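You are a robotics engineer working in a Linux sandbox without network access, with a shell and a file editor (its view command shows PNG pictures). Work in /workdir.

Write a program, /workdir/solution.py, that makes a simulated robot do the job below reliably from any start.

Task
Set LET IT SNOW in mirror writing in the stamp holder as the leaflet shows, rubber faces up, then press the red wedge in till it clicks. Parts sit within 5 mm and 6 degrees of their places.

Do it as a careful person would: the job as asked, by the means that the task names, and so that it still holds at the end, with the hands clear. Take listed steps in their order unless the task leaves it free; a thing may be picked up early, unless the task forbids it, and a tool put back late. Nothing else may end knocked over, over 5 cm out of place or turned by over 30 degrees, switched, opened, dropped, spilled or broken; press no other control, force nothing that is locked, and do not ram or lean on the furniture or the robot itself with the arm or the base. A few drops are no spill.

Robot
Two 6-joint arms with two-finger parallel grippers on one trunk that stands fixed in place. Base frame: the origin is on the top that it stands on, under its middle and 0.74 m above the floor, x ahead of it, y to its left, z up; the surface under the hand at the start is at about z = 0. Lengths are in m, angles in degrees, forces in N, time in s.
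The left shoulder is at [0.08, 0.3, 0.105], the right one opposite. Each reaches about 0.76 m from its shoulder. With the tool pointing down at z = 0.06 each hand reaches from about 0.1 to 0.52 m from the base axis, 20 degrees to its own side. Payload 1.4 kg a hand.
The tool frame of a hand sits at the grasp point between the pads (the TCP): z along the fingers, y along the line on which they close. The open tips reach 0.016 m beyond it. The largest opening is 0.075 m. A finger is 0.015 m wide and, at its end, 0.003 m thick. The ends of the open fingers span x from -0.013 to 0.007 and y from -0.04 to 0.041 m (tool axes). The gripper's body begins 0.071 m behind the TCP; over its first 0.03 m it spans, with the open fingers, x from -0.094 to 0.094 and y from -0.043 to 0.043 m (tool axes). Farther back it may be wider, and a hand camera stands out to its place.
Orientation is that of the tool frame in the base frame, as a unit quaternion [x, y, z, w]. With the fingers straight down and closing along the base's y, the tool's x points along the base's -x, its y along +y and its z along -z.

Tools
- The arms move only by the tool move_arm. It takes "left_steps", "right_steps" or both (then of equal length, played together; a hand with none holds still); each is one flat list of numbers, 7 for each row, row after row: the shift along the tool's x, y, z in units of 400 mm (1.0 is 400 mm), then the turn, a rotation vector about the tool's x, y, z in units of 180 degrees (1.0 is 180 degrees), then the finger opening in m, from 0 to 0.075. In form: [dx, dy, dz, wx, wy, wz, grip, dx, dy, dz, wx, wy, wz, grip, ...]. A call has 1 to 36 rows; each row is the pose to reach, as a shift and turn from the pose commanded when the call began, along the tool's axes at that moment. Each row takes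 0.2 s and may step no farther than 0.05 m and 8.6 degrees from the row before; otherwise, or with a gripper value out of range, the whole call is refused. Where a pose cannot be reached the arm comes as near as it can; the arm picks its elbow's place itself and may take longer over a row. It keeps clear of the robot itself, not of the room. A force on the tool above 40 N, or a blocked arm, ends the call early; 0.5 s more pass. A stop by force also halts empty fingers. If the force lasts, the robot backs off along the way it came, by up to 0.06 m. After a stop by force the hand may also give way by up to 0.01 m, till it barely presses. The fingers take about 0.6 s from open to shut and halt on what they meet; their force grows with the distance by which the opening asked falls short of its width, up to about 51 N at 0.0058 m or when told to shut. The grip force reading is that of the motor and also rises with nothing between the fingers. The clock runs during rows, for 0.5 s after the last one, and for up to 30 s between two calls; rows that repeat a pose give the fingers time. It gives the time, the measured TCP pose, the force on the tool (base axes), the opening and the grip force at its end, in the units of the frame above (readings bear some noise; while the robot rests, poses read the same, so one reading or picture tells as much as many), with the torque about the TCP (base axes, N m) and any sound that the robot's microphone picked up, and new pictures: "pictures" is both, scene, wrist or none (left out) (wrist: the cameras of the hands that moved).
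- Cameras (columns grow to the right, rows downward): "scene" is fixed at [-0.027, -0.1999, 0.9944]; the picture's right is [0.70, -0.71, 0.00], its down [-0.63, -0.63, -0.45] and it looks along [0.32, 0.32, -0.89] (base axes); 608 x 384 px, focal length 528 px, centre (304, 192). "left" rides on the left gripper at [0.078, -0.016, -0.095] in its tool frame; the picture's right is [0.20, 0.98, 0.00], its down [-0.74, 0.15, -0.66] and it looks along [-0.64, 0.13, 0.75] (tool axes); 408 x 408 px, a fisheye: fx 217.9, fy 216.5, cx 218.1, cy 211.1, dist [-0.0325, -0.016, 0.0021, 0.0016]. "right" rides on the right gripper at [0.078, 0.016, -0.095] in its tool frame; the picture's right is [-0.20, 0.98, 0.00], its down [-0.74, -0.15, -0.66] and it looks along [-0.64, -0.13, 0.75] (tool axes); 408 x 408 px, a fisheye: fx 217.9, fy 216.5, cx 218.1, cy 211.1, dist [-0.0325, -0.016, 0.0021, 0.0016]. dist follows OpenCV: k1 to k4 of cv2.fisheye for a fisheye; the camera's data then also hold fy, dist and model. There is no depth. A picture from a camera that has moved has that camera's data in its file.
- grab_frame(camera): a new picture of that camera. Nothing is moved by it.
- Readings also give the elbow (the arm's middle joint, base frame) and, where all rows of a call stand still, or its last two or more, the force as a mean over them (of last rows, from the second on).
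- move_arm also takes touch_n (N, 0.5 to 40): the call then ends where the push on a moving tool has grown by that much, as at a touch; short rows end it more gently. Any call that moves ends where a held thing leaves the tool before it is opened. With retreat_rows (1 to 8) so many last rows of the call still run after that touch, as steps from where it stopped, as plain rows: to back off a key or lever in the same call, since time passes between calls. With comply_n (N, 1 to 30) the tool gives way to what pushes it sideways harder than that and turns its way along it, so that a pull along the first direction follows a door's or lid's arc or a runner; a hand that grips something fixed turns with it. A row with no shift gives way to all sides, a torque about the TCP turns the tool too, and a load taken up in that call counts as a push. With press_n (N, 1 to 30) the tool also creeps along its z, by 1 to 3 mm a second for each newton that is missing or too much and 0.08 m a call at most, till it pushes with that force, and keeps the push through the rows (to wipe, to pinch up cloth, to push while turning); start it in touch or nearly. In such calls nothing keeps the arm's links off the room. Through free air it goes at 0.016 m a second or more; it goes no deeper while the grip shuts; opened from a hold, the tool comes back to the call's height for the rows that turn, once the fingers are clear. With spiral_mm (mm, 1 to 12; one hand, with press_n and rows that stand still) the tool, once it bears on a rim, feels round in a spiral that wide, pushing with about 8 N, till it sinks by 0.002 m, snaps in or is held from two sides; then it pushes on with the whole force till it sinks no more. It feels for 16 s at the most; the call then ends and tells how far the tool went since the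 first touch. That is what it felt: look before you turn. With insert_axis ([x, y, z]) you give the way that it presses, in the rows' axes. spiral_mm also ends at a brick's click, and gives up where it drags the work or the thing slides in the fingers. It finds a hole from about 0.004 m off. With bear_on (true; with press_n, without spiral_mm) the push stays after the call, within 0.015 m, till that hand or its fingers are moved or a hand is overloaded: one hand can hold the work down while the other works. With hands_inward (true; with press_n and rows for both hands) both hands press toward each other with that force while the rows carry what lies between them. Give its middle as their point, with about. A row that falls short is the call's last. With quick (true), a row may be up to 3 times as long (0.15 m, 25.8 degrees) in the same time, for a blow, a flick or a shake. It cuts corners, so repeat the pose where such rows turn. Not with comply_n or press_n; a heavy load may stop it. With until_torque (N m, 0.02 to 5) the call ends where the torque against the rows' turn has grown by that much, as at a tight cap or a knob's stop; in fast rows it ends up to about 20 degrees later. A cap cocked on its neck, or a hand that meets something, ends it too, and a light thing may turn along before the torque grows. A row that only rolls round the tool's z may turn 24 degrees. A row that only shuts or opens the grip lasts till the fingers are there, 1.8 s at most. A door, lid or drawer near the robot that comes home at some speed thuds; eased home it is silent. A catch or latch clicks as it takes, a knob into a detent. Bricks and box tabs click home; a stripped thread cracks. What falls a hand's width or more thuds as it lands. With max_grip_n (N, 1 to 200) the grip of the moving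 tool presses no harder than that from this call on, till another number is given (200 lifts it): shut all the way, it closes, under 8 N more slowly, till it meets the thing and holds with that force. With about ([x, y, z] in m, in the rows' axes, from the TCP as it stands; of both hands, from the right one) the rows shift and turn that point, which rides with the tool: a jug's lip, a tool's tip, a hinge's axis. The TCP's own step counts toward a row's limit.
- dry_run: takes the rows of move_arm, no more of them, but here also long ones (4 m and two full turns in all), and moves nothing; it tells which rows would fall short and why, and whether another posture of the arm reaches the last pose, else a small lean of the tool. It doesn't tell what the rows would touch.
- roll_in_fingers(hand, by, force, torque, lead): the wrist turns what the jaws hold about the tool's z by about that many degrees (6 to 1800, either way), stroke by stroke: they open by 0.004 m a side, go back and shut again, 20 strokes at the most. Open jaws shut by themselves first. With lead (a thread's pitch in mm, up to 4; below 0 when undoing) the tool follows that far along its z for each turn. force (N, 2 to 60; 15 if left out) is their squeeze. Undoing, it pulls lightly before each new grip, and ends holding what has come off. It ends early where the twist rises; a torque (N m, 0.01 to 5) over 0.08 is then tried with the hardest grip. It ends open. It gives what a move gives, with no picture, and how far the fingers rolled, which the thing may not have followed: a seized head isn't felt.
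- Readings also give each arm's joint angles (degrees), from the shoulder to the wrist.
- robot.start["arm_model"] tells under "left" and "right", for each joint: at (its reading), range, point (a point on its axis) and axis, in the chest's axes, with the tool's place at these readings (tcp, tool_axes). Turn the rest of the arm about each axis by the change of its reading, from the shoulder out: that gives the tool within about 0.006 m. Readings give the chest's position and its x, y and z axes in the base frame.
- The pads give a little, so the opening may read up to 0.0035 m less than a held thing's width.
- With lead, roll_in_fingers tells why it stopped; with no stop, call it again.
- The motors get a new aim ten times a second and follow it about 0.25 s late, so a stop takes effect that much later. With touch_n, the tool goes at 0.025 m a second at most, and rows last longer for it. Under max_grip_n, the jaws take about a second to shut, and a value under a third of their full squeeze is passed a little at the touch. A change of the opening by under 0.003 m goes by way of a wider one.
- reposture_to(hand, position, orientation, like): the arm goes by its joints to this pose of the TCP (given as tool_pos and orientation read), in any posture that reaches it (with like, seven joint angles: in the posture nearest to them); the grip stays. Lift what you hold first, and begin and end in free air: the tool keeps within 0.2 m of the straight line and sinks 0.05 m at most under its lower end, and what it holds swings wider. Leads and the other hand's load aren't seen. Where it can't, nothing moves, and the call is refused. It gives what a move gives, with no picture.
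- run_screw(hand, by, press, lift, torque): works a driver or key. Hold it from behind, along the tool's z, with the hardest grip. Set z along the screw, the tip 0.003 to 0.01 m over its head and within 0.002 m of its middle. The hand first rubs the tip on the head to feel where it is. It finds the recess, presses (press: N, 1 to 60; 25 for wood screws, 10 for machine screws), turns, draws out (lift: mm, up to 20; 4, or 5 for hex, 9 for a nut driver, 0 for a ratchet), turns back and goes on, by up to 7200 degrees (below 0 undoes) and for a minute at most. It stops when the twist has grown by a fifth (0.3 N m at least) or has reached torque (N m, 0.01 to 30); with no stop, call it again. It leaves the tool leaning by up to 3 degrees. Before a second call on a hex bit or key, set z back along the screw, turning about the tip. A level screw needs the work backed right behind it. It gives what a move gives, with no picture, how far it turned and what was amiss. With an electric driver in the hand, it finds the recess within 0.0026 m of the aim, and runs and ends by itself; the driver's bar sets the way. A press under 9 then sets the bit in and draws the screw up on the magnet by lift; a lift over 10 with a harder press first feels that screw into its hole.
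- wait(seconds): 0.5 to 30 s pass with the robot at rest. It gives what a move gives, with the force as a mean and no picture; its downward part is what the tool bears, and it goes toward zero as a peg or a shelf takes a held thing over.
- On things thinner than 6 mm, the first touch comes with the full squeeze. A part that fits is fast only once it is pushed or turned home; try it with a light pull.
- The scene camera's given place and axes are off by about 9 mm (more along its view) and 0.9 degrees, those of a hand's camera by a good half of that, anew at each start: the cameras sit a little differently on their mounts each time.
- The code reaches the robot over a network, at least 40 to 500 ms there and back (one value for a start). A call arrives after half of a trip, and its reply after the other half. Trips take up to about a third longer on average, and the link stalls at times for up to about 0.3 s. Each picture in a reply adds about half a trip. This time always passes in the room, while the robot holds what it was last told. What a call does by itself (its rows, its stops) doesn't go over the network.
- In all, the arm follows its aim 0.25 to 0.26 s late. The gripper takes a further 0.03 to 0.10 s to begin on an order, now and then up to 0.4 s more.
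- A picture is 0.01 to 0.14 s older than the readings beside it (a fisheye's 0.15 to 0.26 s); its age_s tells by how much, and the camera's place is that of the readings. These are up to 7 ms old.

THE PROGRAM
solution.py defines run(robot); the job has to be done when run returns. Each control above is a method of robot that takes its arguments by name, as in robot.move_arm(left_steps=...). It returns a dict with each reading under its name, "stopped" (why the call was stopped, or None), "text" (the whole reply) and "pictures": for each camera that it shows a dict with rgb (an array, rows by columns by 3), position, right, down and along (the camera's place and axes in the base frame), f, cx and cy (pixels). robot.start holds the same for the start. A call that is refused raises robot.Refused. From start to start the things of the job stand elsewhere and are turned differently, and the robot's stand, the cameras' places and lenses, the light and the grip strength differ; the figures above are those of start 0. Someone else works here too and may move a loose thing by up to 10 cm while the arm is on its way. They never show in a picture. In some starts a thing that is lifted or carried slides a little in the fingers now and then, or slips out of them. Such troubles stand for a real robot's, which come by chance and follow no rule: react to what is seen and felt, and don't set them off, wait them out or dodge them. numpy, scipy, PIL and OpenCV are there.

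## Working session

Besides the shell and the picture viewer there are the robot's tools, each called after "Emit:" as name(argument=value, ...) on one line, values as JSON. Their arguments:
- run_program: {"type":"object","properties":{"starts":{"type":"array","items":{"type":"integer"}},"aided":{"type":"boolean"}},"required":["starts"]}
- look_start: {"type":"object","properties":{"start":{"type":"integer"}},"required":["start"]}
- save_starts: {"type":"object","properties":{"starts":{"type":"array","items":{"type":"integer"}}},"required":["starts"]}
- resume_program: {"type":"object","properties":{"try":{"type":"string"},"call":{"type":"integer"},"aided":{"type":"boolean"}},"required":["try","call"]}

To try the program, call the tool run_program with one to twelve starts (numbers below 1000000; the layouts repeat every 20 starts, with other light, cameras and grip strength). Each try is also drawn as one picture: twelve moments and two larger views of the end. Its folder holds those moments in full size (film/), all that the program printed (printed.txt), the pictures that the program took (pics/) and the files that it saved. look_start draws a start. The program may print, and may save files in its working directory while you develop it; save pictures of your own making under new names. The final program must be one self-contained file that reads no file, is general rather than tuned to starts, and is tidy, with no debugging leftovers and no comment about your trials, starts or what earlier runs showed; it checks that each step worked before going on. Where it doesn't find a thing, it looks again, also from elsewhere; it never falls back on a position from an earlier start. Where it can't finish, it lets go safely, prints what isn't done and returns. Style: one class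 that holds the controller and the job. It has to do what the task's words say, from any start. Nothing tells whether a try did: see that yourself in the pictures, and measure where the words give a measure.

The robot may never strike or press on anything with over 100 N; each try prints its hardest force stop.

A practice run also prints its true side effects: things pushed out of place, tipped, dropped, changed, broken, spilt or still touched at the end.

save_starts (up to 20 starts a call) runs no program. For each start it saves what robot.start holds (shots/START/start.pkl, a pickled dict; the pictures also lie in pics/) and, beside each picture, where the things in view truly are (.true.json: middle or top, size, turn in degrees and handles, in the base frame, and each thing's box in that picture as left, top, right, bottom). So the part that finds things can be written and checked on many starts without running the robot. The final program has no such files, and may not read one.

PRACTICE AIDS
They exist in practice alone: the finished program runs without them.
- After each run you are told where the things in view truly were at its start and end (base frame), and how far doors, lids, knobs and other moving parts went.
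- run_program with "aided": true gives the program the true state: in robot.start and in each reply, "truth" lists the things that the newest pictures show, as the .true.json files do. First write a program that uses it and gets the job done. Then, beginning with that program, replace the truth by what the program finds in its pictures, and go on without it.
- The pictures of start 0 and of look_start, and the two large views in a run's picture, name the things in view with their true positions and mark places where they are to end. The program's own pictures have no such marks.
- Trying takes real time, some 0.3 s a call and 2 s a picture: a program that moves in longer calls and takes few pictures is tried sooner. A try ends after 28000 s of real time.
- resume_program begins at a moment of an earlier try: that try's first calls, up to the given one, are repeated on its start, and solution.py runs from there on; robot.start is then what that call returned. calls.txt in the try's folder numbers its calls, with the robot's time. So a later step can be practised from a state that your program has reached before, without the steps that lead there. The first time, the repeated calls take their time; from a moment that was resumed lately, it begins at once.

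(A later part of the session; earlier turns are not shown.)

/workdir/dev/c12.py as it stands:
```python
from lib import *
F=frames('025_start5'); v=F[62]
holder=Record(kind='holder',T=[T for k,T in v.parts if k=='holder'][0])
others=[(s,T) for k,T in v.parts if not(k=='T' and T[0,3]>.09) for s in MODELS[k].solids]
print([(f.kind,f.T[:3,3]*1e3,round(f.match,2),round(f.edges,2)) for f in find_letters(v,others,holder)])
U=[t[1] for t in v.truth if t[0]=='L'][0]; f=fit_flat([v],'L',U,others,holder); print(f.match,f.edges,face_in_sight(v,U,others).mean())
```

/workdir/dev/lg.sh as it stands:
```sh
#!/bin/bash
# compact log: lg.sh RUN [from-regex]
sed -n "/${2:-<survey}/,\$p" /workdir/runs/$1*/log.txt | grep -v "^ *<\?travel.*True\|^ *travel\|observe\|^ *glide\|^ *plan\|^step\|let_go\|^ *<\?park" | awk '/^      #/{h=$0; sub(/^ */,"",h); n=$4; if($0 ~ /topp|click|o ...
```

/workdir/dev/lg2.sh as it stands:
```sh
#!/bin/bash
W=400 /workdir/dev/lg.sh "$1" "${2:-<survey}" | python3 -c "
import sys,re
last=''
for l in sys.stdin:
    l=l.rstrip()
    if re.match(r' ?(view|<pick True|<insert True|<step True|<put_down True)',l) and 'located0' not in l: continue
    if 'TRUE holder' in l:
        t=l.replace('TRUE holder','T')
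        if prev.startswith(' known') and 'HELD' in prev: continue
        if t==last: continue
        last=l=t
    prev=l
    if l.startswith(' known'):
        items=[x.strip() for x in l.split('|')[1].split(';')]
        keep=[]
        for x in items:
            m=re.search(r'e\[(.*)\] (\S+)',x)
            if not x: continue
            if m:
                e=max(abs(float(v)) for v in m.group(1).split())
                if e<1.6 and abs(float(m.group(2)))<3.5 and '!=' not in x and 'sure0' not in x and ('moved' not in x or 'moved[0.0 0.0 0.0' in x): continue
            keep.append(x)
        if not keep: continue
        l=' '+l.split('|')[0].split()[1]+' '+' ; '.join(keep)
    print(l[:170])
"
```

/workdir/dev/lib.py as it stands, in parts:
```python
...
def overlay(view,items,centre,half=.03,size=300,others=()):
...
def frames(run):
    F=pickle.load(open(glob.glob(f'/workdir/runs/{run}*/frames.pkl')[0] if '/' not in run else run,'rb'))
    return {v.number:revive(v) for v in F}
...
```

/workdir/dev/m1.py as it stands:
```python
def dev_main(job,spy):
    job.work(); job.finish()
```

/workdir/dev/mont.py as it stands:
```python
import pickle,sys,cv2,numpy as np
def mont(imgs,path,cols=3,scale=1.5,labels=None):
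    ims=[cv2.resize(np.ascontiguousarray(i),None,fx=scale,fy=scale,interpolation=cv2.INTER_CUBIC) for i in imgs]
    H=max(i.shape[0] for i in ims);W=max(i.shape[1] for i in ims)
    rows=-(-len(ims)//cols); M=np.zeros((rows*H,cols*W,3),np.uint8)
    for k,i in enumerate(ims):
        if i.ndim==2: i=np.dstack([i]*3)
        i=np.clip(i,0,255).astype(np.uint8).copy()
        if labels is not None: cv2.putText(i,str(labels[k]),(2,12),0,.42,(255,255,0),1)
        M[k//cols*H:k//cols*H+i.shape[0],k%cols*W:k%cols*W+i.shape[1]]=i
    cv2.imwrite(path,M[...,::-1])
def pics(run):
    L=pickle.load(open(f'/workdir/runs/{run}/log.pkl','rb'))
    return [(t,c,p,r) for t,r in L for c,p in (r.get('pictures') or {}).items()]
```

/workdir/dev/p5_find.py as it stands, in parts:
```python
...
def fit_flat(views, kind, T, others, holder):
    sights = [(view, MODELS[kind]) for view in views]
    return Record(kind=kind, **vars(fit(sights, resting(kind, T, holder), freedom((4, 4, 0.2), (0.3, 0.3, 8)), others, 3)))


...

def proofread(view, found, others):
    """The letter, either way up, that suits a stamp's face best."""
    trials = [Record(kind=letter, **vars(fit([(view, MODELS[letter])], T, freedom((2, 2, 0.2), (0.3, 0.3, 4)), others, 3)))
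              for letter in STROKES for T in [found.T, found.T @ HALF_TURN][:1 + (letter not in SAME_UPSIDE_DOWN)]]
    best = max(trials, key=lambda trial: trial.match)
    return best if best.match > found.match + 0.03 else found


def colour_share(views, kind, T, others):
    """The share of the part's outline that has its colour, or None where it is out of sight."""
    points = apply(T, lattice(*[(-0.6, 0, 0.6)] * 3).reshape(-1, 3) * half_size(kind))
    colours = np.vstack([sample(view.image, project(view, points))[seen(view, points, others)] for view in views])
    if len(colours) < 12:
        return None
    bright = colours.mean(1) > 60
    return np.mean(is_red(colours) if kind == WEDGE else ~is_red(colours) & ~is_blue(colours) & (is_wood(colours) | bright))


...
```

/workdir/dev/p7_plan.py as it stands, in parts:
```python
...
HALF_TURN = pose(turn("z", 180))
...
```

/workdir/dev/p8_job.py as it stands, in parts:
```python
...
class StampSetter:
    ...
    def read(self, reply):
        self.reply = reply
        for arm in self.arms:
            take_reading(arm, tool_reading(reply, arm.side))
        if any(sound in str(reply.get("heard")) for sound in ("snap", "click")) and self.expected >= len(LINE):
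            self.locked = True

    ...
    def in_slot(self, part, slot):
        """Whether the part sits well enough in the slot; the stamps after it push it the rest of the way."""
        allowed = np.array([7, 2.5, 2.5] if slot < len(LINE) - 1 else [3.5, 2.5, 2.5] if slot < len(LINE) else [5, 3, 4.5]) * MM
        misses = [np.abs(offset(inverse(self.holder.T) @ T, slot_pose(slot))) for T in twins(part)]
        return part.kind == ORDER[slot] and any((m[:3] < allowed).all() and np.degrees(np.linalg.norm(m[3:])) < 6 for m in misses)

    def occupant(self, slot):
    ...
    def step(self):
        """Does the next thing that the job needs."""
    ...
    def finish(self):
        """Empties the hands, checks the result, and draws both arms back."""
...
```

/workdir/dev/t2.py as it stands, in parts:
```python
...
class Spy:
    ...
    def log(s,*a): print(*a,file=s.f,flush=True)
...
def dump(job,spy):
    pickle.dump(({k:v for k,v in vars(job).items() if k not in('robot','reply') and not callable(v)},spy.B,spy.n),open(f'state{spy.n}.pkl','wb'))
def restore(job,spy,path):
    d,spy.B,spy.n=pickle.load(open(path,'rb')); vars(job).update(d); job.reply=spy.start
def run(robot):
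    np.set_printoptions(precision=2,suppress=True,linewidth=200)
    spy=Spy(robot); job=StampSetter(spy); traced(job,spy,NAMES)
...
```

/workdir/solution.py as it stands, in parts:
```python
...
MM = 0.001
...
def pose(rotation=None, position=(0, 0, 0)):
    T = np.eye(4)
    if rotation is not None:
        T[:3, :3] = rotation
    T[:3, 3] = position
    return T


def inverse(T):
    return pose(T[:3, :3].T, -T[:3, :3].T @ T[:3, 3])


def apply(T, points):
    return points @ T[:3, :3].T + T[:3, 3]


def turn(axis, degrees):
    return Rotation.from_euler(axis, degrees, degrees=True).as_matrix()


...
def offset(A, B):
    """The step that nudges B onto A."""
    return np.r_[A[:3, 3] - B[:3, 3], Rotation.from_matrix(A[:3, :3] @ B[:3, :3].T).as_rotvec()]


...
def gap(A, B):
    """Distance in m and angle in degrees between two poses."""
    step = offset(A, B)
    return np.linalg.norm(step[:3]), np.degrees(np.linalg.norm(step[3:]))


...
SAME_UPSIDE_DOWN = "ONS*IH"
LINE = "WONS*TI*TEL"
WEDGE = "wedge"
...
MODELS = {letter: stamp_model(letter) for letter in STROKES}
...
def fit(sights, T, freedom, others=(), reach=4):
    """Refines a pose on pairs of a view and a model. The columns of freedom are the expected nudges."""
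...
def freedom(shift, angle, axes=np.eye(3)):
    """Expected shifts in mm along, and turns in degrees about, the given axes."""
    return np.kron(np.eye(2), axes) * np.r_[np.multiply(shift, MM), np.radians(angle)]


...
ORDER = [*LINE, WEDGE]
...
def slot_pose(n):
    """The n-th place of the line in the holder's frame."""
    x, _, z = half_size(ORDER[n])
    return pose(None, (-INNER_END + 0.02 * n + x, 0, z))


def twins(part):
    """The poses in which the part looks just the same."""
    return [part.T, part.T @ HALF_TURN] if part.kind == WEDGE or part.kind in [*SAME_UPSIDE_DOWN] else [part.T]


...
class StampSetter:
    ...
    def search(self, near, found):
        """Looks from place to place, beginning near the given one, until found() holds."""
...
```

```bash
cd /workdir/dev; python - <<'E'
s=open('p5_find.py').read()
i=s.index('def proofread('); j=s.index('def colour_share(')
s=s[:i]+'''def proofread(view, found, others):
    """The letter, either way up, that suits a stamp's face best."""
    if found.match > 0.91:
        return found
    starts = [found.T @ pose(turn("z", yaw), (x * MM, 0, 0)) for yaw in (0, 180) for x in (-4, 0, 4)]
    trials = [Record(kind=letter, **vars(fit([(view, MODELS[letter])], T, freedom((2, 2, 0.2), (0.3, 0.3, 4)), others, 3)))
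              for letter in STROKES for T in starts[:3 if letter in SAME_UPSIDE_DOWN else 6]]
    best = max(trials, key=lambda trial: trial.match)
    return best if best.match > found.match + 0.03 else found


'''+s[j:]
open('p5_find.py','w').write(s)
s=open('p8_job.py').read()
a='''        allowed = np.array([7, 2.5, 2.5] if slot < len(LINE) - 1 else [3.5, 2.5, 2.5] if slot < len(LINE) else [5, 3, 4.5]) * MM
        misses = [np.abs(offset(inverse(self.holder.T) @ T, slot_pose(slot))) for T in twins(part)]
        return part.kind == ORDER[slot] and any((m[:3] < allowed).all() and np.degrees(np.linalg.norm(m[3:])) < 6 for m in misses)
'''
b='''        *shift, angle = (5, 3, 4.5, 10) if part.kind == WEDGE else (3.5 if slot == len(LINE) - 1 else 7, 2.5, 2.5, 6)
        place = self.holder.T @ slot_pose(slot)
        near = (np.abs(apply(inverse(place), part.T[:3, 3])) < np.array(shift) * MM).all()
        return near and any(gap(T, place)[1] < angle for T in twins(part))
'''
assert a in s; s=s.replace(a,b)
open('p8_job.py','w').write(s)
s=open('t2.py').read()
s=s.replace("job.reply=spy.start\n","job.reply=spy.start\n    for p in job.parts+[a.held for a in job.arms if a.held]: p.proofread=getattr(p,'proofread',False)\n")
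open('t2.py','w').write(s)
E
python c12.py; cat > rs.sh <<'E'
#!/bin/bash
# rs.sh RUN CALL STEPS : build a solution that resumes from a saved state
cd /workdir/dev
cat > m2.py <<EOF
def dev_main(job,spy):
    restore(job,spy,'$(ls -d /workdir/runs/$1*)/state$2.pkl')
    for _ in range($3):
        if job.locked: return job.finish()
        job.step()
EOF
cat p[0-9]_*.py t2.py m2.py > ../solution.py
E
chmod +x rs.sh; ls ../runs/025_start5 | grep state | sort -V | tr '\n' ' '; ./rs.sh 025 302 6
```

```text
[('T', array([ -9.94, -59.3 ,  35.98]), np.float64(0.94), np.float64(0.35)), ('L', array([ 97.29, -59.57,  35.94]), np.float64(0.92), np.float64(0.65))]
0.9193772275721626 0.6476323757476271 1.0
state18.pkl state39.pkl state46.pkl state69.pkl state72.pkl state74.pkl state103.pkl state106.pkl state143.pkl state165.pkl state183.pkl state203.pkl state232.pkl state255.pkl state278.pkl state302.pkl state323.pkl state330.pkl state333.pkl state353.pkl state360.pkl state363.pkl state383.pkl state391.pkl state394.pkl state419.pkl state426.pkl 
```

Emit:
resume_program(try="025_start5", call=302, aided=true)

```text
start 5: the program ran to its end; ended at 792 s after 68 calls; force stops 0; side effects: none; picture: runs/026_start5/film.png
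truly, at the start (base frame, m): stamp holder middle [0.31, 0.12, 0.021], turned -90.0 degrees; letter w stamp middle [0.329, 0.404, 0.024], turned -143.0 degrees; letter o stamp middle [0.511, -0.084, 0.024], turned 31.0 degrees; letter n stamp middle [0.414, -0.171, 0.024], turned 109.0 degrees; letter s stamp middle [0.412, 0.224, 0.024], turned -73.0 degrees; snowflake stamp middle [0.328, 0.349, 0.024], turned -46.0 degrees; letter t stamp middle [0.201, 0.014, 0.015], turned -132.0 degrees; letter i stamp middle [0.31, -0.152, 0.024], turned 9.0 degrees; snowflake stamp middle [0.491, 0.148, 0.024], turned 175.0 degrees; letter t stamp middle [0.482, 0.026, 0.024], turned -148.0 degrees; letter e stamp middle [0.256, 0.03, 0.024], turned -15.0 degrees; letter l stamp middle [0.504, 0.213, 0.024], turned -26.0 degrees; locking wedge middle [0.481, 0.071, 0.025], turned 140.0 degrees; letter h stamp middle [0.465, 0.33, 0.024], turned -90.0 degrees; letter a stamp middle [0.395, 0.12, 0.024], turned -90.0 degrees; blue project board middle [0.37, 0.12, 0.009], turned -90.0 degrees
truly, at the end (base frame, m): stamp holder middle [0.31, 0.12, 0.021], turned -90.0 degrees; letter w stamp middle [0.31, 0.23, 0.036], turned -90.0 degrees; letter o stamp middle [0.31, 0.21, 0.036], turned -90.0 degrees; letter n stamp middle [0.31, 0.19, 0.036], turned 90.0 degrees; letter s stamp middle [0.31, 0.17, 0.036], turned -90.0 degrees; snowflake stamp middle [0.31, 0.09, 0.036], turned -90.0 degrees; letter t stamp middle [0.31, 0.13, 0.036], turned -90.0 degrees; letter i stamp middle [0.31, 0.11, 0.036], turned 90.0 degrees; snowflake stamp middle [0.31, 0.15, 0.036], turned 90.0 degrees; letter t stamp middle [0.31, 0.07, 0.036], turned -90.0 degrees; letter e stamp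 middle [0.31, 0.05, 0.036], turned -90.0 degrees; letter l stamp middle [0.31, 0.03, 0.036], turned -89.0 degrees; locking wedge middle [0.31, 0.009, 0.037], turned 90.0 degrees; letter h stamp middle [0.465, 0.33, 0.024], turned -90.0 degrees; blue project board middle [0.37, 0.12, 0.009], turned -90.0 degrees; letter a stamp middle [0.395, 0.12, 0.024], turned -90.0 degrees
Done: the line is set and the wedge has clicked.
t 792.1 calls 370 pics 73 cpu 9
```

```bash
cd /workdir/dev; cat > lg3.sh <<'E'
#!/bin/bash
# detailed log: lg3.sh RUN [from-regex]
sed -n "/${2:-.}/,\$p" /workdir/runs/$1*/log.txt | grep -v "observe\|travel\|^ *glide\|rows12\|<look_at\|plan\|^step\|<step\|let_go\|park" | sed 's/  */ /g; s/ after .*//' | awk '/^ #/{h=$4" "$5" "$6" "$7" "$8; if($0~/sound|stopp/)print; next} /<glide/{print "   g",$(NF-5),$(NF-4),$(NF-3),$(NF-1),h; next} /known/{sub(/\|.*HELD/,"| HELD")} {print}' | cut -c1-150
E
chmod +x lg3.sh; ./lg3.sh 026 | grep -v " view"
```

```text
 pick L@[-93. 133.9 24. ]/66/up1.00 move(left c1.45 w24 slot10 to[ 90. -60.])
 known HALwWONS*TI*TE | 
 TRUE holder [ -0. -60. 21.] 0.0 T[51. 0. 15.]0/0 E[76. 0. 15.]1/0
   g -0.4 0.5 -2.5 0.0 rows3 F[-1. 0. 1.] w35.9
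   g 0.1 1.0 1.1 0.0 rows4 F[-1. 0. 0.] w35.9
   g -0.4 -0.5 1.1 0.0 rows5 F[-1. 0. 1.] w35.9
 <pick True 0.3s 
 insert left 10
 known HAwWONS*TI*TE | HELD sure1 moved[0.0 0.0 0.0 -0.0 -0.0 0.0] L e[ 0.6 -0.1 0.3] -0.1 tilt1
 TRUE holder [ -0. -60. 21.] 0.0 T[51. 0. 15.]0/0 E[76. 0. 15.]1/0
   g 0.9 -0.4 -1.2 0.2 rows3 F[ 1. -2. -0.]
   g 1.1 -0.6 0.4 0.1 rows4 F[-1. 1. 1.] w22.9
 known HAwWONS*TI*TE | HELD sure1 moved[-0.0 0.0 0.0 0.0 -0.0 0.0] L e[ 0.5 -0.1 0.4] 0.1 tilt1
 TRUE holder [ -0. -60. 21.] 0.0 E[76. 0. 15.]1/0 L[100. 1. 34.]0/1
   g 0.1 0.4 0.2 0.2 rows6 F[ 0. -1. -0.]
   g 1.9 0.3 -2.1 0.4 rows6 F[ 2. -2. 0.]
   g 0.9 0.5 -0.7 0.2 rows2 F[ 1. -1. 0.]
 known HAwWONS*TI*TLE | I e[-0.4 0.7 -0. ] 1.7 tilt0 ; holder e[0. 0.2 0. ] -0.2 tilt0
 TRUE holder [ -0. -60. 21.] 0.0 E[70. 0. 15.]0/0 L[90. 0. 15.]1/0
 <insert True 1.9s 
 inspect_line
 look_at [-85. -59.6 41. ] 0.15
 known HAwWONS*TI*TLE | T e[-0.1 0.8 0. ] 0.6 tilt0 ; T e[0. 0.5 0. ] 1.7 tilt0 ; holder e[-0.7 0.1 0. ] -0.1 tilt0
 TRUE holder [ -0. -60. 21.] 0.0 E[70. 0. 15.]0/0 L[90. 0. 15.]1/0
 look_at [ -0.7 -59.9 41. ] 0.15
 known HAwWONS*TI*TLE | T e[0.1 0.8 0. ] 0.2 tilt0 ; E e[-0.1 0.6 0. ] 1.5 tilt0 ; holder e[-0.2 0.2 0. ] -0.0 tilt0
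 TRUE holder [ -0. -60. 21.] 0.0 E[70. 0. 15.]0/0 L[90. 0. 15.]1/0
 look_at [ 84.8 -59.8 41. ] 0.15
 known HAwWONS*TI*TLE | holder e[0.3 0.2 0. ] -0.0 tilt0
 TRUE holder [ -0. -60. 21.] 0.0 E[70. 0. 15.]0/0 L[90. 0. 15.]1/0
 <inspect_line None 1.8s 
 pick wedge@[ 49.2 111.1 25. ]/50/up1.00 move(left c1.33 w24 slot11 to[108. -60.])
 known HAwWONS*TI*TLE | 
 TRUE holder [ -0. -60. 21.] 0.0 E[70. 0. 15.]0/0 L[90. 0. 15.]1/0
   g 1.2 0.6 -2.3 0.1 rows3 F[-3. 2. -1.] w36.0
   g 0.2 -0.4 -3.6 0.4 rows4 F[ 4. -1. 2.]
   g -0.0 0.2 -1.9 0.1 rows4 F[ 4. -1. 2.]
   g -0.7 -0.5 -2.8 0.4 rows4 F[ 3. -2. 0.]
   g 0.4 0.6 -0.8 0.3 rows4 F[ 3. -2. 0.]
   g -0.3 -1.0 -2.9 0.5 rows4 F[ 3. -2. 0.]
   g 2.2 4.1 3.8 -0.3 rows4 F[ 3. -2. 0.]
   g 0.3 0.7 -0.9 0.4 rows4 F[ 4. -0. 1.]
   g 0.9 1.4 -0.7 0.4 rows5 F[ 4. -2. 1.]
 <pick True 0.4s 
 insert left 11
 known HAWONS*TI*TLE | HELD sure1 moved[0.0 0.0 0.0 0.0 -0.0 -0.0] wedge e[ 0.1 -0.1 -0.3] -0.3 tilt0
 TRUE holder [ -0. -60. 21.] 0.0 E[70. 0. 15.]0/0 L[90. 0. 15.]1/0
   g 1.1 0.4 -1.1 0.1 rows3 F[ 2. -1. 1.]
   g 0.7 0.4 1.3 0.2 rows4 F[ 0. -0. 1.]
 known HAWONS*TI*TLE | HELD sure1 moved[0.0 0.0 0.0 0.0 0.0 0.0] wedge e[-0.5 -0.3 -0.4] 0.0 tilt0
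 TRUE holder [ -0. -60. 21.] 0.0 L[90. 0. 15.]1/0 wedge[111. 1. 37.]180/0
   g 1.0 0.3 1.7 0.2 rows6 F[-0. 0. 0.] w23.0
   g 1.0 0.3 1.6 0.2 rows1 F[-0. 0. 1.] w23.0
   g 0.1 0.4 1.7 0.1 rows2 F[-0. 1. 1.] w23.0
 known HAWONS*TI*TLEw | I e[-0.3 0.8 -0. ] 4.0 tilt0 ; wedge e[ 0.7 0.4 -1. ] -2.5 tilt0 ; holder e[0.3 0.4 0. ] -0.2 tilt0
 TRUE holder [ -0. -60. 21.] 0.0 L[90. 0. 15.]1/0 wedge[111. 0. 17.]180/0
 <insert True 1.3s 
 press wedge@[111.7 -59.6 37. ]/-2/up1.00
 known HAWONS*TI*TLEw | T e[-0.4 1. 0. ] 0.9 tilt0 ; I e[-0.3 0.8 -0. ] 1.3 tilt0 ; L e[-0.5 0.5 -0. ] 1.9 tilt0 ; wedge e[-0.1 -0. -1. ] 1.0 tilt0 ; 
 TRUE holder [ -0. -60. 21.] 0.0 L[90. 0. 15.]1/0 wedge[111. 0. 17.]180/0
   g 1.3 1.0 -1.5 -0.0 rows2 F[1. 0. 0.] w0.0
   g 0.4 0.0 1.0 0.3 rows4 F[-0. -1. 1.] w0.0
   g 0.5 0.4 2.1 0.3 rows2 F[0. 0. 2.] w0.0
 #359 t771.6 l rows1 F[ 3. 1. 11.] w0.0 g41 sound snap
   g 0.9 -0.6 2.5 -0.0 rows1 F[ 3. 1. 11.]
   g 3.0 1.9 -2.8 -0.3 rows2 F[-1. 0. -1.] w0.0
 <press None 0.4s 
finish
 inspect_line
 look_at [-84.7 -60.5 41. ] 0.15
 known HAWONS*TI*TLEw | T e[-0.2 0.9 0. ] 0.9 tilt0 ; E e[-0.1 0.8 0. ] 1.7 tilt0 ; holder e[-0.7 0.4 0. ] 0.1 tilt0
 TRUE holder [ -0. -60. 21.] 0.0 L[90. 0. 15.]1/0 wedge[111. 0. 16.]180/0
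 look_at [ -0.7 -59.6 41. ] 0.15
 known HAWONS*TI*TLEw | holder e[0.1 0.3 0. ] 0.2 tilt0
 TRUE holder [ -0. -60. 21.] 0.0 L[90. 0. 15.]1/0 wedge[111. 0. 16.]180/0
 look_at [ 85.1 -59.5 41. ] 0.15
 known HAWONS*TI*TLEw | * e[-0.4 0.4 -0. ] -2.0 tilt0 ; E e[-0.9 0.7 0. ] 0.8 tilt0 ; wedge e[-1. -0.1 0. ] -1.0 tilt0 ; holder e[0.1 0. 0. ] 0.1 tilt
 TRUE holder [ -0. -60. 21.] 0.0 L[90. 0. 15.]1/0 wedge[111. 0. 16.]180/0
 <inspect_line None 1.4s 
<finish None 1.5s 
```

```bash
cd /workdir/dev; cat p[0-9]_*.py t2.py m1.py > ../solution.py; cat > lg4.sh <<'E'
#!/bin/bash
# only what is out of the ordinary
/workdir/dev/lg2.sh "$1" "$2" | grep -v "^ {\|<step\|<plan move\|look_at\|<inspect\|<examine\|<search\|<finish\|<press\|<make_room\|<set_aside" | python3 -c "
import sys,re
for l in sys.stdin:
    l=l.rstrip().replace('-0.0','0.0')
    if 'HELD' in l and 'sure1 moved[0.0 0.0 0.0' in l and '!=' not in l:
        m=re.search(r'HELD.*e\[(.*)\] (\S+)',l)
        if m and max(abs(float(v)) for v in m.group(1).split())<2.5 and abs(float(m.group(2)))<3: continue
    if l.startswith(' T ['):
        m=re.findall(r'\[(\S+) (\S+) (\S+)\]\S+/(\d+)',l.replace('[ ','['))
        if all(abs((float(x)+110+10)%20-10)<2.5 and abs(float(y))<1.5 and abs(float(z)-15)<1.5 and int(t)<3 for x,y,z,t in m): continue
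    l=re.sub(r'move\((\w)\w+ c(\S+) w\d+ slot(\w+) to.*',r'\1 c\2 >\3',l)
    if l.startswith(' insert'): continue
    print(l[:130])
"
E
chmod +x lg4.sh
```

```text
(no output)
```

Emit:
run_program(starts=[0,1], aided=true)

```text
start 0: the program ran to its end; ended at 3083 s after 1214 calls; force stops 0; side effects: none; picture: runs/027_start0/film.png
truly, at the start (base frame, m): stamp holder middle [0.161, 0.08, 0.019], turned 105.0 degrees; letter w stamp middle [0.402, 0.404, 0.024], turned 139.0 degrees; letter o stamp middle [0.243, 0.35, 0.024], turned 114.0 degrees; letter n stamp middle [0.453, -0.127, 0.024], turned 84.0 degrees; letter s stamp middle [0.428, 0.187, 0.024], turned 48.0 degrees; snowflake stamp middle [0.433, 0.136, 0.024], turned 119.0 degrees; letter t stamp middle [0.365, -0.109, 0.024], turned -121.0 degrees; letter i stamp middle [0.461, -0.065, 0.024], turned -53.0 degrees; snowflake stamp middle [0.338, 0.392, 0.024], turned -103.0 degrees; letter t stamp middle [0.3, -0.001, 0.024], turned -124.0 degrees; letter e stamp middle [0.274, 0.068, 0.024], turned 100.0 degrees; letter l stamp middle [0.291, 0.286, 0.024], turned -57.0 degrees; locking wedge middle [0.331, 0.065, 0.025], turned 146.0 degrees; letter h stamp middle [0.407, 0.352, 0.024], turned -89.0 degrees; letter a stamp middle [0.341, 0.14, 0.024], turned -89.0 degrees; blue project board middle [0.316, 0.14, 0.009], turned -89.0 degrees
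truly, at the end (base frame, m): stamp holder middle [0.161, 0.08, 0.019], turned 105.0 degrees; letter w stamp middle [0.186, -0.026, 0.038], turned 105.0 degrees; letter o stamp middle [0.181, -0.007, 0.037], turned 105.0 degrees; letter n stamp middle [0.176, 0.013, 0.037], turned 105.0 degrees; letter s stamp middle [0.171, 0.032, 0.036], turned -75.0 degrees; snowflake stamp middle [0.166, 0.051, 0.035], turned 105.0 degrees; letter t stamp middle [0.146, 0.129, 0.032], turned 104.0 degrees; letter i stamp middle [0.156, 0.09, 0.034], turned -75.0 degrees; snowflake stamp middle [0.151, 0.109, 0.033], turned 104.0 degrees; letter t stamp middle [0.161, 0.071, 0.035], turned 105.0 degrees; letter e stamp middle [0.141, 0.148, 0.032], turned 104.0 degrees; letter l stamp middle [0.136, 0.168, 0.031], turned 105.0 degrees; locking wedge middle [0.13, 0.189, 0.032], turned -75.0 degrees; letter h stamp middle [0.407, 0.351, 0.024], turned -89.0 degrees; letter a stamp middle [0.341, 0.14, 0.024], turned -89.0 degrees; blue project board middle [0.316, 0.14, 0.009], turned -89.0 degrees
Not done. Not seen in place: wedge - wedge locked: False
t 3082.8 calls 1214 pics 465 cpu 545

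start 1: the program ran to its end; ended at 934 s after 369 calls; force stops 0; side effects: none; picture: runs/027_start1/film.png
truly, at the start (base frame, m): stamp holder middle [0.305, 0.078, 0.021], turned -89.0 degrees; letter w stamp middle [0.364, -0.046, 0.024], turned 118.0 degrees; letter o stamp middle [0.202, -0.05, 0.015], turned -80.0 degrees; letter n stamp middle [0.466, -0.197, 0.024], turned 58.0 degrees; letter s stamp middle [0.348, -0.109, 0.024], turned -143.0 degrees; snowflake stamp middle [0.457, 0.155, 0.024], turned 54.0 degrees; letter t stamp middle [0.244, -0.088, 0.024], turned 114.0 degrees; letter i stamp middle [0.239, 0.076, 0.024], turned -162.0 degrees; snowflake stamp middle [0.493, 0.057, 0.024], turned -99.0 degrees; letter t stamp middle [0.443, 0.198, 0.024], turned 175.0 degrees; letter e stamp middle [0.188, -0.015, 0.01], turned 38.0 degrees; letter l stamp middle [0.256, -0.144, 0.024], turned 173.0 degrees; locking wedge middle [0.443, 0.062, 0.025], turned 101.0 degrees; letter h stamp middle [0.459, 0.29, 0.024], turned -89.0 degrees; letter a stamp middle [0.39, 0.079, 0.024], turned -89.0 degrees; blue project board middle [0.365, 0.079, 0.009], turned -89.0 degrees
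truly, at the end (base frame, m): stamp holder middle [0.305, 0.078, 0.021], turned -89.0 degrees; letter w stamp middle [0.305, 0.188, 0.036], turned -89.0 degrees; letter o stamp middle [0.305, 0.168, 0.036], turned -89.0 degrees; letter n stamp middle [0.305, 0.148, 0.036], turned 91.0 degrees; letter s stamp middle [0.305, 0.128, 0.036], turned -89.0 degrees; snowflake stamp middle [0.305, 0.108, 0.036], turned 91.0 degrees; letter t stamp middle [0.306, 0.028, 0.036], turned -89.0 degrees; letter i stamp middle [0.306, 0.068, 0.036], turned 91.0 degrees; snowflake stamp middle [0.306, 0.048, 0.036], turned 91.0 degrees; letter t stamp middle [0.305, 0.088, 0.036], turned -89.0 degrees; letter e stamp middle [0.306, 0.008, 0.036], turned -89.0 degrees; letter l stamp middle [0.306, -0.012, 0.036], turned -89.0 degrees; locking wedge middle [0.307, -0.033, 0.037], turned 91.0 degrees; letter h stamp middle [0.459, 0.29, 0.024], turned -89.0 degrees; blue project board middle [0.365, 0.079, 0.009], turned -89.0 degrees; letter a stamp middle [0.39, 0.079, 0.024], turned -89.0 degrees
Done: the line is set and the wedge has clicked.
t 933.5 calls 369 pics 76 cpu 126
```

```bash
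cd /workdir/dev; ./lg4.sh 027_start0 | head -90
```

```text
<survey None 25.3s
 pick W@[-262.9 91.1 24. ]/-132/up1.00 l c1.70 >0
 pick O@[-211. -68.6 24. ]/24/up1.00 l c1.58 >1
 pick N@[268.8 132.6 24. ]/-5/up1.00 r c1.35 >2
 pick S@[-45.2 113.1 24. ]/137/up1.00 l c1.52 >3
 pick *@[ 6. 116.9 24. ]/28/up1.00 l c1.50 >4
 pick T@[140.6 -17.4 24. ]/-34/up1.00 l c1.40 >5
 LH*ATTIEwWNOS* O e[-0.2 0. 0.2] -3.7 tilt7
 pick I@[206.9 142. 24. ]/37/up1.00 r c1.43 >6
 LH*ATEwWNOS*TI O e[-0.2 0.6 0.3] 5.0 tilt7
 pick *@[-252.2 27.2 24. ]/165/up1.00 l c1.56 >7
 pick T@[250. 45.2 24. ]/-32/up1.00 l c1.94 >8
 pick E@[ 70.8 -42.6 24. ]/-170/up1.00 r c1.20 >9
 pick L@[-145.2 -21.9 24. ]/32/up1.00 l c1.76 >10
 inspect_line
 pick wedge@[75. 14.5 25. ]/54/up1.00 r c1.83 >11
 inspect_line
 search [ -51.7 -184.1 31.5] <function StampSetter.step.<lo
 HAWNOS*TI*TEL * e[-0.6 1.6 -0.1] 0.0 tilt7
 HAWNOS*TI*TEL S e[ 0.1 0.5 -0.4] 3.9 tilt7
 search [ -51.7 -184.1 31.5] <function StampSetter.step.<lo
 HAWNOS*TI*TEL S e[ 0.2 1.2 -0.5] 3.5 tilt7 ; * e[-0.4 1.6 -0.1] -0.2 tilt7
 search [ -51.7 -184.1 31.5] <function StampSetter.step.<lo
 HAWNOS*TI*TEL S e[-0.1 1. -0.6] 4.1 tilt7
 HAWNOS*TI*TEL O e[-0.7 0.3 -0.2] -3.9 tilt7
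 search [ -51.7 -184.1 31.5] <function StampSetter.step.<lo
 HAWNOS*TI*TEL S e[ 0.1 1. -0.5] 3.9 tilt7
 search [ -51.7 -184.1 31.5] <function StampSetter.step.<lo
 HAWNOS*TI*TEL S e[ 0.1 1. -0.6] 3.9 tilt7
 HAWNOS*TI*TEL O e[-0.7 0.3 -0.2] -3.5 tilt7
 search [ -51.7 -184.1 31.5] <function StampSetter.step.<lo
 HAWNOS*TI*TEL T e[ 0.5 0.1 -0.9] -4.2 tilt7 ; I e[ 0.1 0.9 -0.5] -3.6 tilt7
 HAWNOS*TI*TEL S e[ 0.2 0.5 -0.4] 3.6 tilt7
 search [ -51.7 -184.1 31.5] <function StampSetter.step.<lo
 HAWNOS*TI*TEL S e[ 0.1 1. -0.5] 4.2 tilt7
 search [ -51.7 -184.1 31.5] <function StampSetter.step.<lo
 HAWNOS*TI*TEL S e[-0. 0.9 -0.5] 4.8 tilt7
 search [ -51.7 -184.1 31.5] <function StampSetter.step.<lo
 HAWNOS*TI*TEL S e[-0.1 1. -0.6] 4.0 tilt7
 HAWNOS*TI*TEL S e[ 0.2 0.5 -0.4] 3.6 tilt7
 search [ -51.7 -184.1 31.5] <function StampSetter.step.<lo
 HAWNOS*TI*TEL * e[-0.4 1.6 -0.1] 0.1 tilt7
 search [ -51.7 -184.1 31.5] <function StampSetter.step.<lo
 HAWNOS*TI*TEL S e[-0. 1. -0.6] 4.2 tilt7 ; * e[-0.2 0.8 -0.2] -6.5 tilt7
 search [ -51.7 -184.1 31.5] <function StampSetter.step.<lo
 HAWNOS*TI*TEL S e[ 0. 1. -0.5] 3.7 tilt7
 HAWNOS*TI*TEL O e[-0.7 1.1 -0.2] -3.8 tilt7
 search [ -51.7 -184.1 31.5] <function StampSetter.step.<lo
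 HAWNOS*TI*TEL S e[ 0.1 0.4 -0.4] 3.5 tilt7
 search [ -51.7 -184.1 31.5] <function StampSetter.step.<lo
 search [ -51.7 -184.1 31.5] <function StampSetter.step.<lo
 HAWNOS*TI*TEL S e[ 0.2 1.1 -0.6] 3.7 tilt7 ; T e[ 0.4 0.2 -0.9] -3.5 tilt7
 search [ -51.7 -184.1 31.5] <function StampSetter.step.<lo
 HAWNOS*TI*TEL S e[ 0.1 1. -0.5] 4.0 tilt7 ; T e[ 0.3 0.2 -0.9] -3.6 tilt7
 search [ -51.7 -184.1 31.5] <function StampSetter.step.<lo
 HAWNOS*TI*TEL S e[ 0.1 1.1 -0.5] 3.8 tilt7 ; T e[ 0.4 0.3 -0.9] -3.5 tilt7
 search [ -51.7 -184.1 31.5] <function StampSetter.step.<lo
 HAWNOS*TI*TEL S e[ 0.1 0.9 -0.3] 3.9 tilt7
 HAWNOS*TI*TEL S e[ 0.2 0.5 -0.3] 4.6 tilt7
 search [ -51.7 -184.1 31.5] <function StampSetter.step.<lo
 HAWNOS*TI*TEL S e[ 0.1 0.9 -0.3] 4.5 tilt7
 search [ -51.7 -184.1 31.5] <function StampSetter.step.<lo
 HAWNOS*TI*TEL S e[-0. 0.7 -0.2] 3.9 tilt7
 search [ -51.7 -184.1 31.5] <function StampSetter.step.<lo
 HAWNOS*TI*TEL S e[ 0. 0.7 -0.2] 4.2 tilt7
 HAWNOS*TI*TEL S e[ 0.2 0.4 -0.2] 4.1 tilt7
finish
 inspect_line
```

```bash
cd /workdir/dev; ./lg3.sh 027_start0 "^ pick wedge" | head -24; grep -n "view[0-9]* call" ../runs/027_start0/log.txt | sed -n '58,66p' | cut -c1-40; python - <<'E'
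import pickle
F=pickle.load(open('/workdir/runs/027_start0/frames.pkl','rb'))
pickle.dump(F[:90],open('/workdir/runs/027_start0/frames.pkl','wb'))
E
```

```text
 pick wedge@[75. 14.5 25. ]/54/up1.00 move(right c1.83 w24 slot11 to[ -48. -183.])
 view57 call#268 located1 surprise 1.8 1.0 0.6 0.8 -0.1 -0.7
 known HAwWNOS*TI*TEL | 
 TRUE holder [ 57.3 -156. 19. ] -166.0 E[70.9 1.7 13. ]-1/7 L[91.5 1.4 12. ]0/7
   g -2.1 1.0 0.4 0.2 rows3 F[-1. -2. -1.] w35.5
   g -0.7 0.6 0.5 -0.1 rows4 F[0. 0. 1.] w35.5
   g -0.4 0.2 0.5 -0.2 rows5 F[0. 1. 0.] w35.5
 <pick True 0.4s 
 insert right 11
 view58 call#275 located1 surprise -2.0 1.2 -0.0 0.4 0.4 0.8
 known HAWNOS*TI*TEL | HELD sure1 moved[0.0 0.0 0.0 -0.0 -0.0 0.0] wedge e[-0. 0.4 0. ] -1.4 tilt6
 TRUE holder [ 57.3 -156. 19. ] -166.0 E[70.9 1.7 13. ]-1/7 L[91.5 1.4 12. ]0/7
   g -0.2 1.3 -2.5 -0.6 rows13 F[-0. 0. -1.] w23.0
   g -0.1 1.0 0.5 -0.5 rows3 F[0. 1. 1.] w23.0
   g -4.2 1.7 -0.3 0.4 rows3 F[0. 1. 1.] w23.0
   g -0.3 0.7 0.9 -0.5 rows3 F[-0. 0. 1.] w23.0
 view59 call#280 located1 surprise -0.3 -0.4 0.2 -0.1 0.1 -0.1
 known HAWNOS*TI*TEL | HELD sure1 moved[0.0 0.0 0.0 -0.0 0.0 -0.0] wedge e[-0.1 -0.5 -0. ] -0.8 tilt6
 TRUE holder [ 57.3 -156. 19. ] -166.0 L[91.5 1.4 12. ]0/7 wedge[111.4 2.3 33. ]-180/6
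   g -1.2 -0.5 2.1 -0.1 rows6 F[-0. 0. 1.] w23.0
   g -1.2 -0.5 2.0 -0.1 rows1 F[-0. 0. 0.] w23.0
   g -1.0 -0.3 1.6 -0.1 rows2 F[-1. -1. 1.] w23.0
 view60 call#286 located1 surprise 2.5 -1.0 -0.6 -0.1 -0.6 0.1
 known HAWNOS*TI*TELw | wedge e[-0.4 0.8 -0.5] -2.0 tilt7 ; holder e[ 0.5 -0. 0.4] -0.4 tilt7
998:      view58 call#275 located1 surpr
1016:      view59 call#280 located1 surp
1034:      view60 call#286 located1 surp
1050:      view61 call#289 located1 surp
1061:      view62 call#291 located1 surp
1073:      view63 call#294 located1 surp
1089:      view64 call#297 located1 surp
1100:      view65 call#299 located1 surp
1111:      view66 call#301 located1 surp
```

```bash
cd /workdir/dev; ./lg3.sh 027_start0 "view60 call" | head -14; cat > c13.py <<'E'
from lib import *
F=frames('027_start0'); ims=[]
T0=[T for k,T in F[60].parts if k==WEDGE][0]
for n in (60,61,62,63,64):
    v=F[n]; H=[T for k,T in v.parts if k=='holder'][0]; holder=Record(kind='holder',T=H)
    others=[(s,T) for k,T in v.parts if k!=WEDGE for s in MODELS[k].solids]
    f=fit_flat([v],WEDGE,T0,others,holder); S=H@slot_pose(11)
    print(n,(apply(inverse(S),f.T[:3,3])*1e3),gap(f.T,S@HALF_TURN)[1],gap(f.T,S)[1],round(f.edges,2),f.count,colour_share([v],WEDGE,f.T,others),np.linalg.norm(v.T[:3,3]-T0[:3,3]))
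    ims.append(overlay(v,[(MODELS[WEDGE],f.T)],T0[:3,3],.035,300,others))
mont(ims,'../v/a.png',5,1,range(60,65))
E
python c13.py
```

```text
 view60 call#286 located1 surprise 2.5 -1.0 -0.6 -0.1 -0.6 0.1
 known HAWNOS*TI*TELw | wedge e[-0.4 0.8 -0.5] -2.0 tilt7 ; holder e[ 0.5 -0. 0.4] -0.4 tilt7
 TRUE holder [ 57.3 -156. 19. ] -166.0 L[91.5 1.4 12. ]0/7 wedge[113.3 1.7 13. ]-180/7
 <insert True 1.3s 
 inspect_line
 look_at [ 140.2 -138.4 42.2] 0.15
 view61 call#289 located1 surprise 1.3 -0.3 -1.7 -0.1 -0.2 -0.7
 known HAWNOS*TI*TELw | W e[-0.1 1.4 -0.5] -0.6 tilt7 ; N e[-0.1 1.3 -0.8] -0.5 tilt7 ; O e[-0.5 1.3 -0.2] -1.1 tilt7 ; S e[-0.5 1.1 -0.5] -0.5 tilt7 
 TRUE holder [ 57.3 -156. 19. ] -166.0 L[91.5 1.4 12. ]0/7 wedge[113.3 1.7 13. ]-180/7
 look_at [ 57.7 -158.3 38.9] 0.15
 view62 call#291 located1 surprise -5.0 -0.7 1.3 -0.3 0.9 -0.7
 known HAWNOS*TI*TELw | W e[ 0.5 1.1 -0.4] -0.8 tilt7 ; N e[ 0.4 1.1 -0.7] -0.4 tilt7 ; O e[-0. 1.2 -0.1] -1.3 tilt7 ; S e[-0.2 0.9 -0.4] -1.2 tilt7 ;
 TRUE holder [ 57.3 -156. 19. ] -166.0 L[91.5 1.4 12. ]0/7 wedge[113.3 1.7 13. ]-180/7
 look_at [ -25. -177.7 36.2] 0.15
60 [ 5.6  -0.22 -0.01] 178.26308844639863 1.7373749644987322 0.48 33 1.0 0.14787693797386608
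61 [ 4.73 -0.01  0.05] 177.7298009246304 2.271030488988697 0.72 4 None 0.25715016809434177
62 [ 5.94  0.21 -0.01] 178.9001466526954 1.100355601587744 0.43 45 0.8823529411764706 0.1952582901592067
63 [ 4.58  0.26 -0.03] 177.9155579911493 2.0879856203959117 0.28 52 1.0 0.1571675801058293
64 [ 4.92 -0.48 -0.08] 174.39801236804354 5.626681788701566 0.45 66 1.0 0.18938690321133062
```

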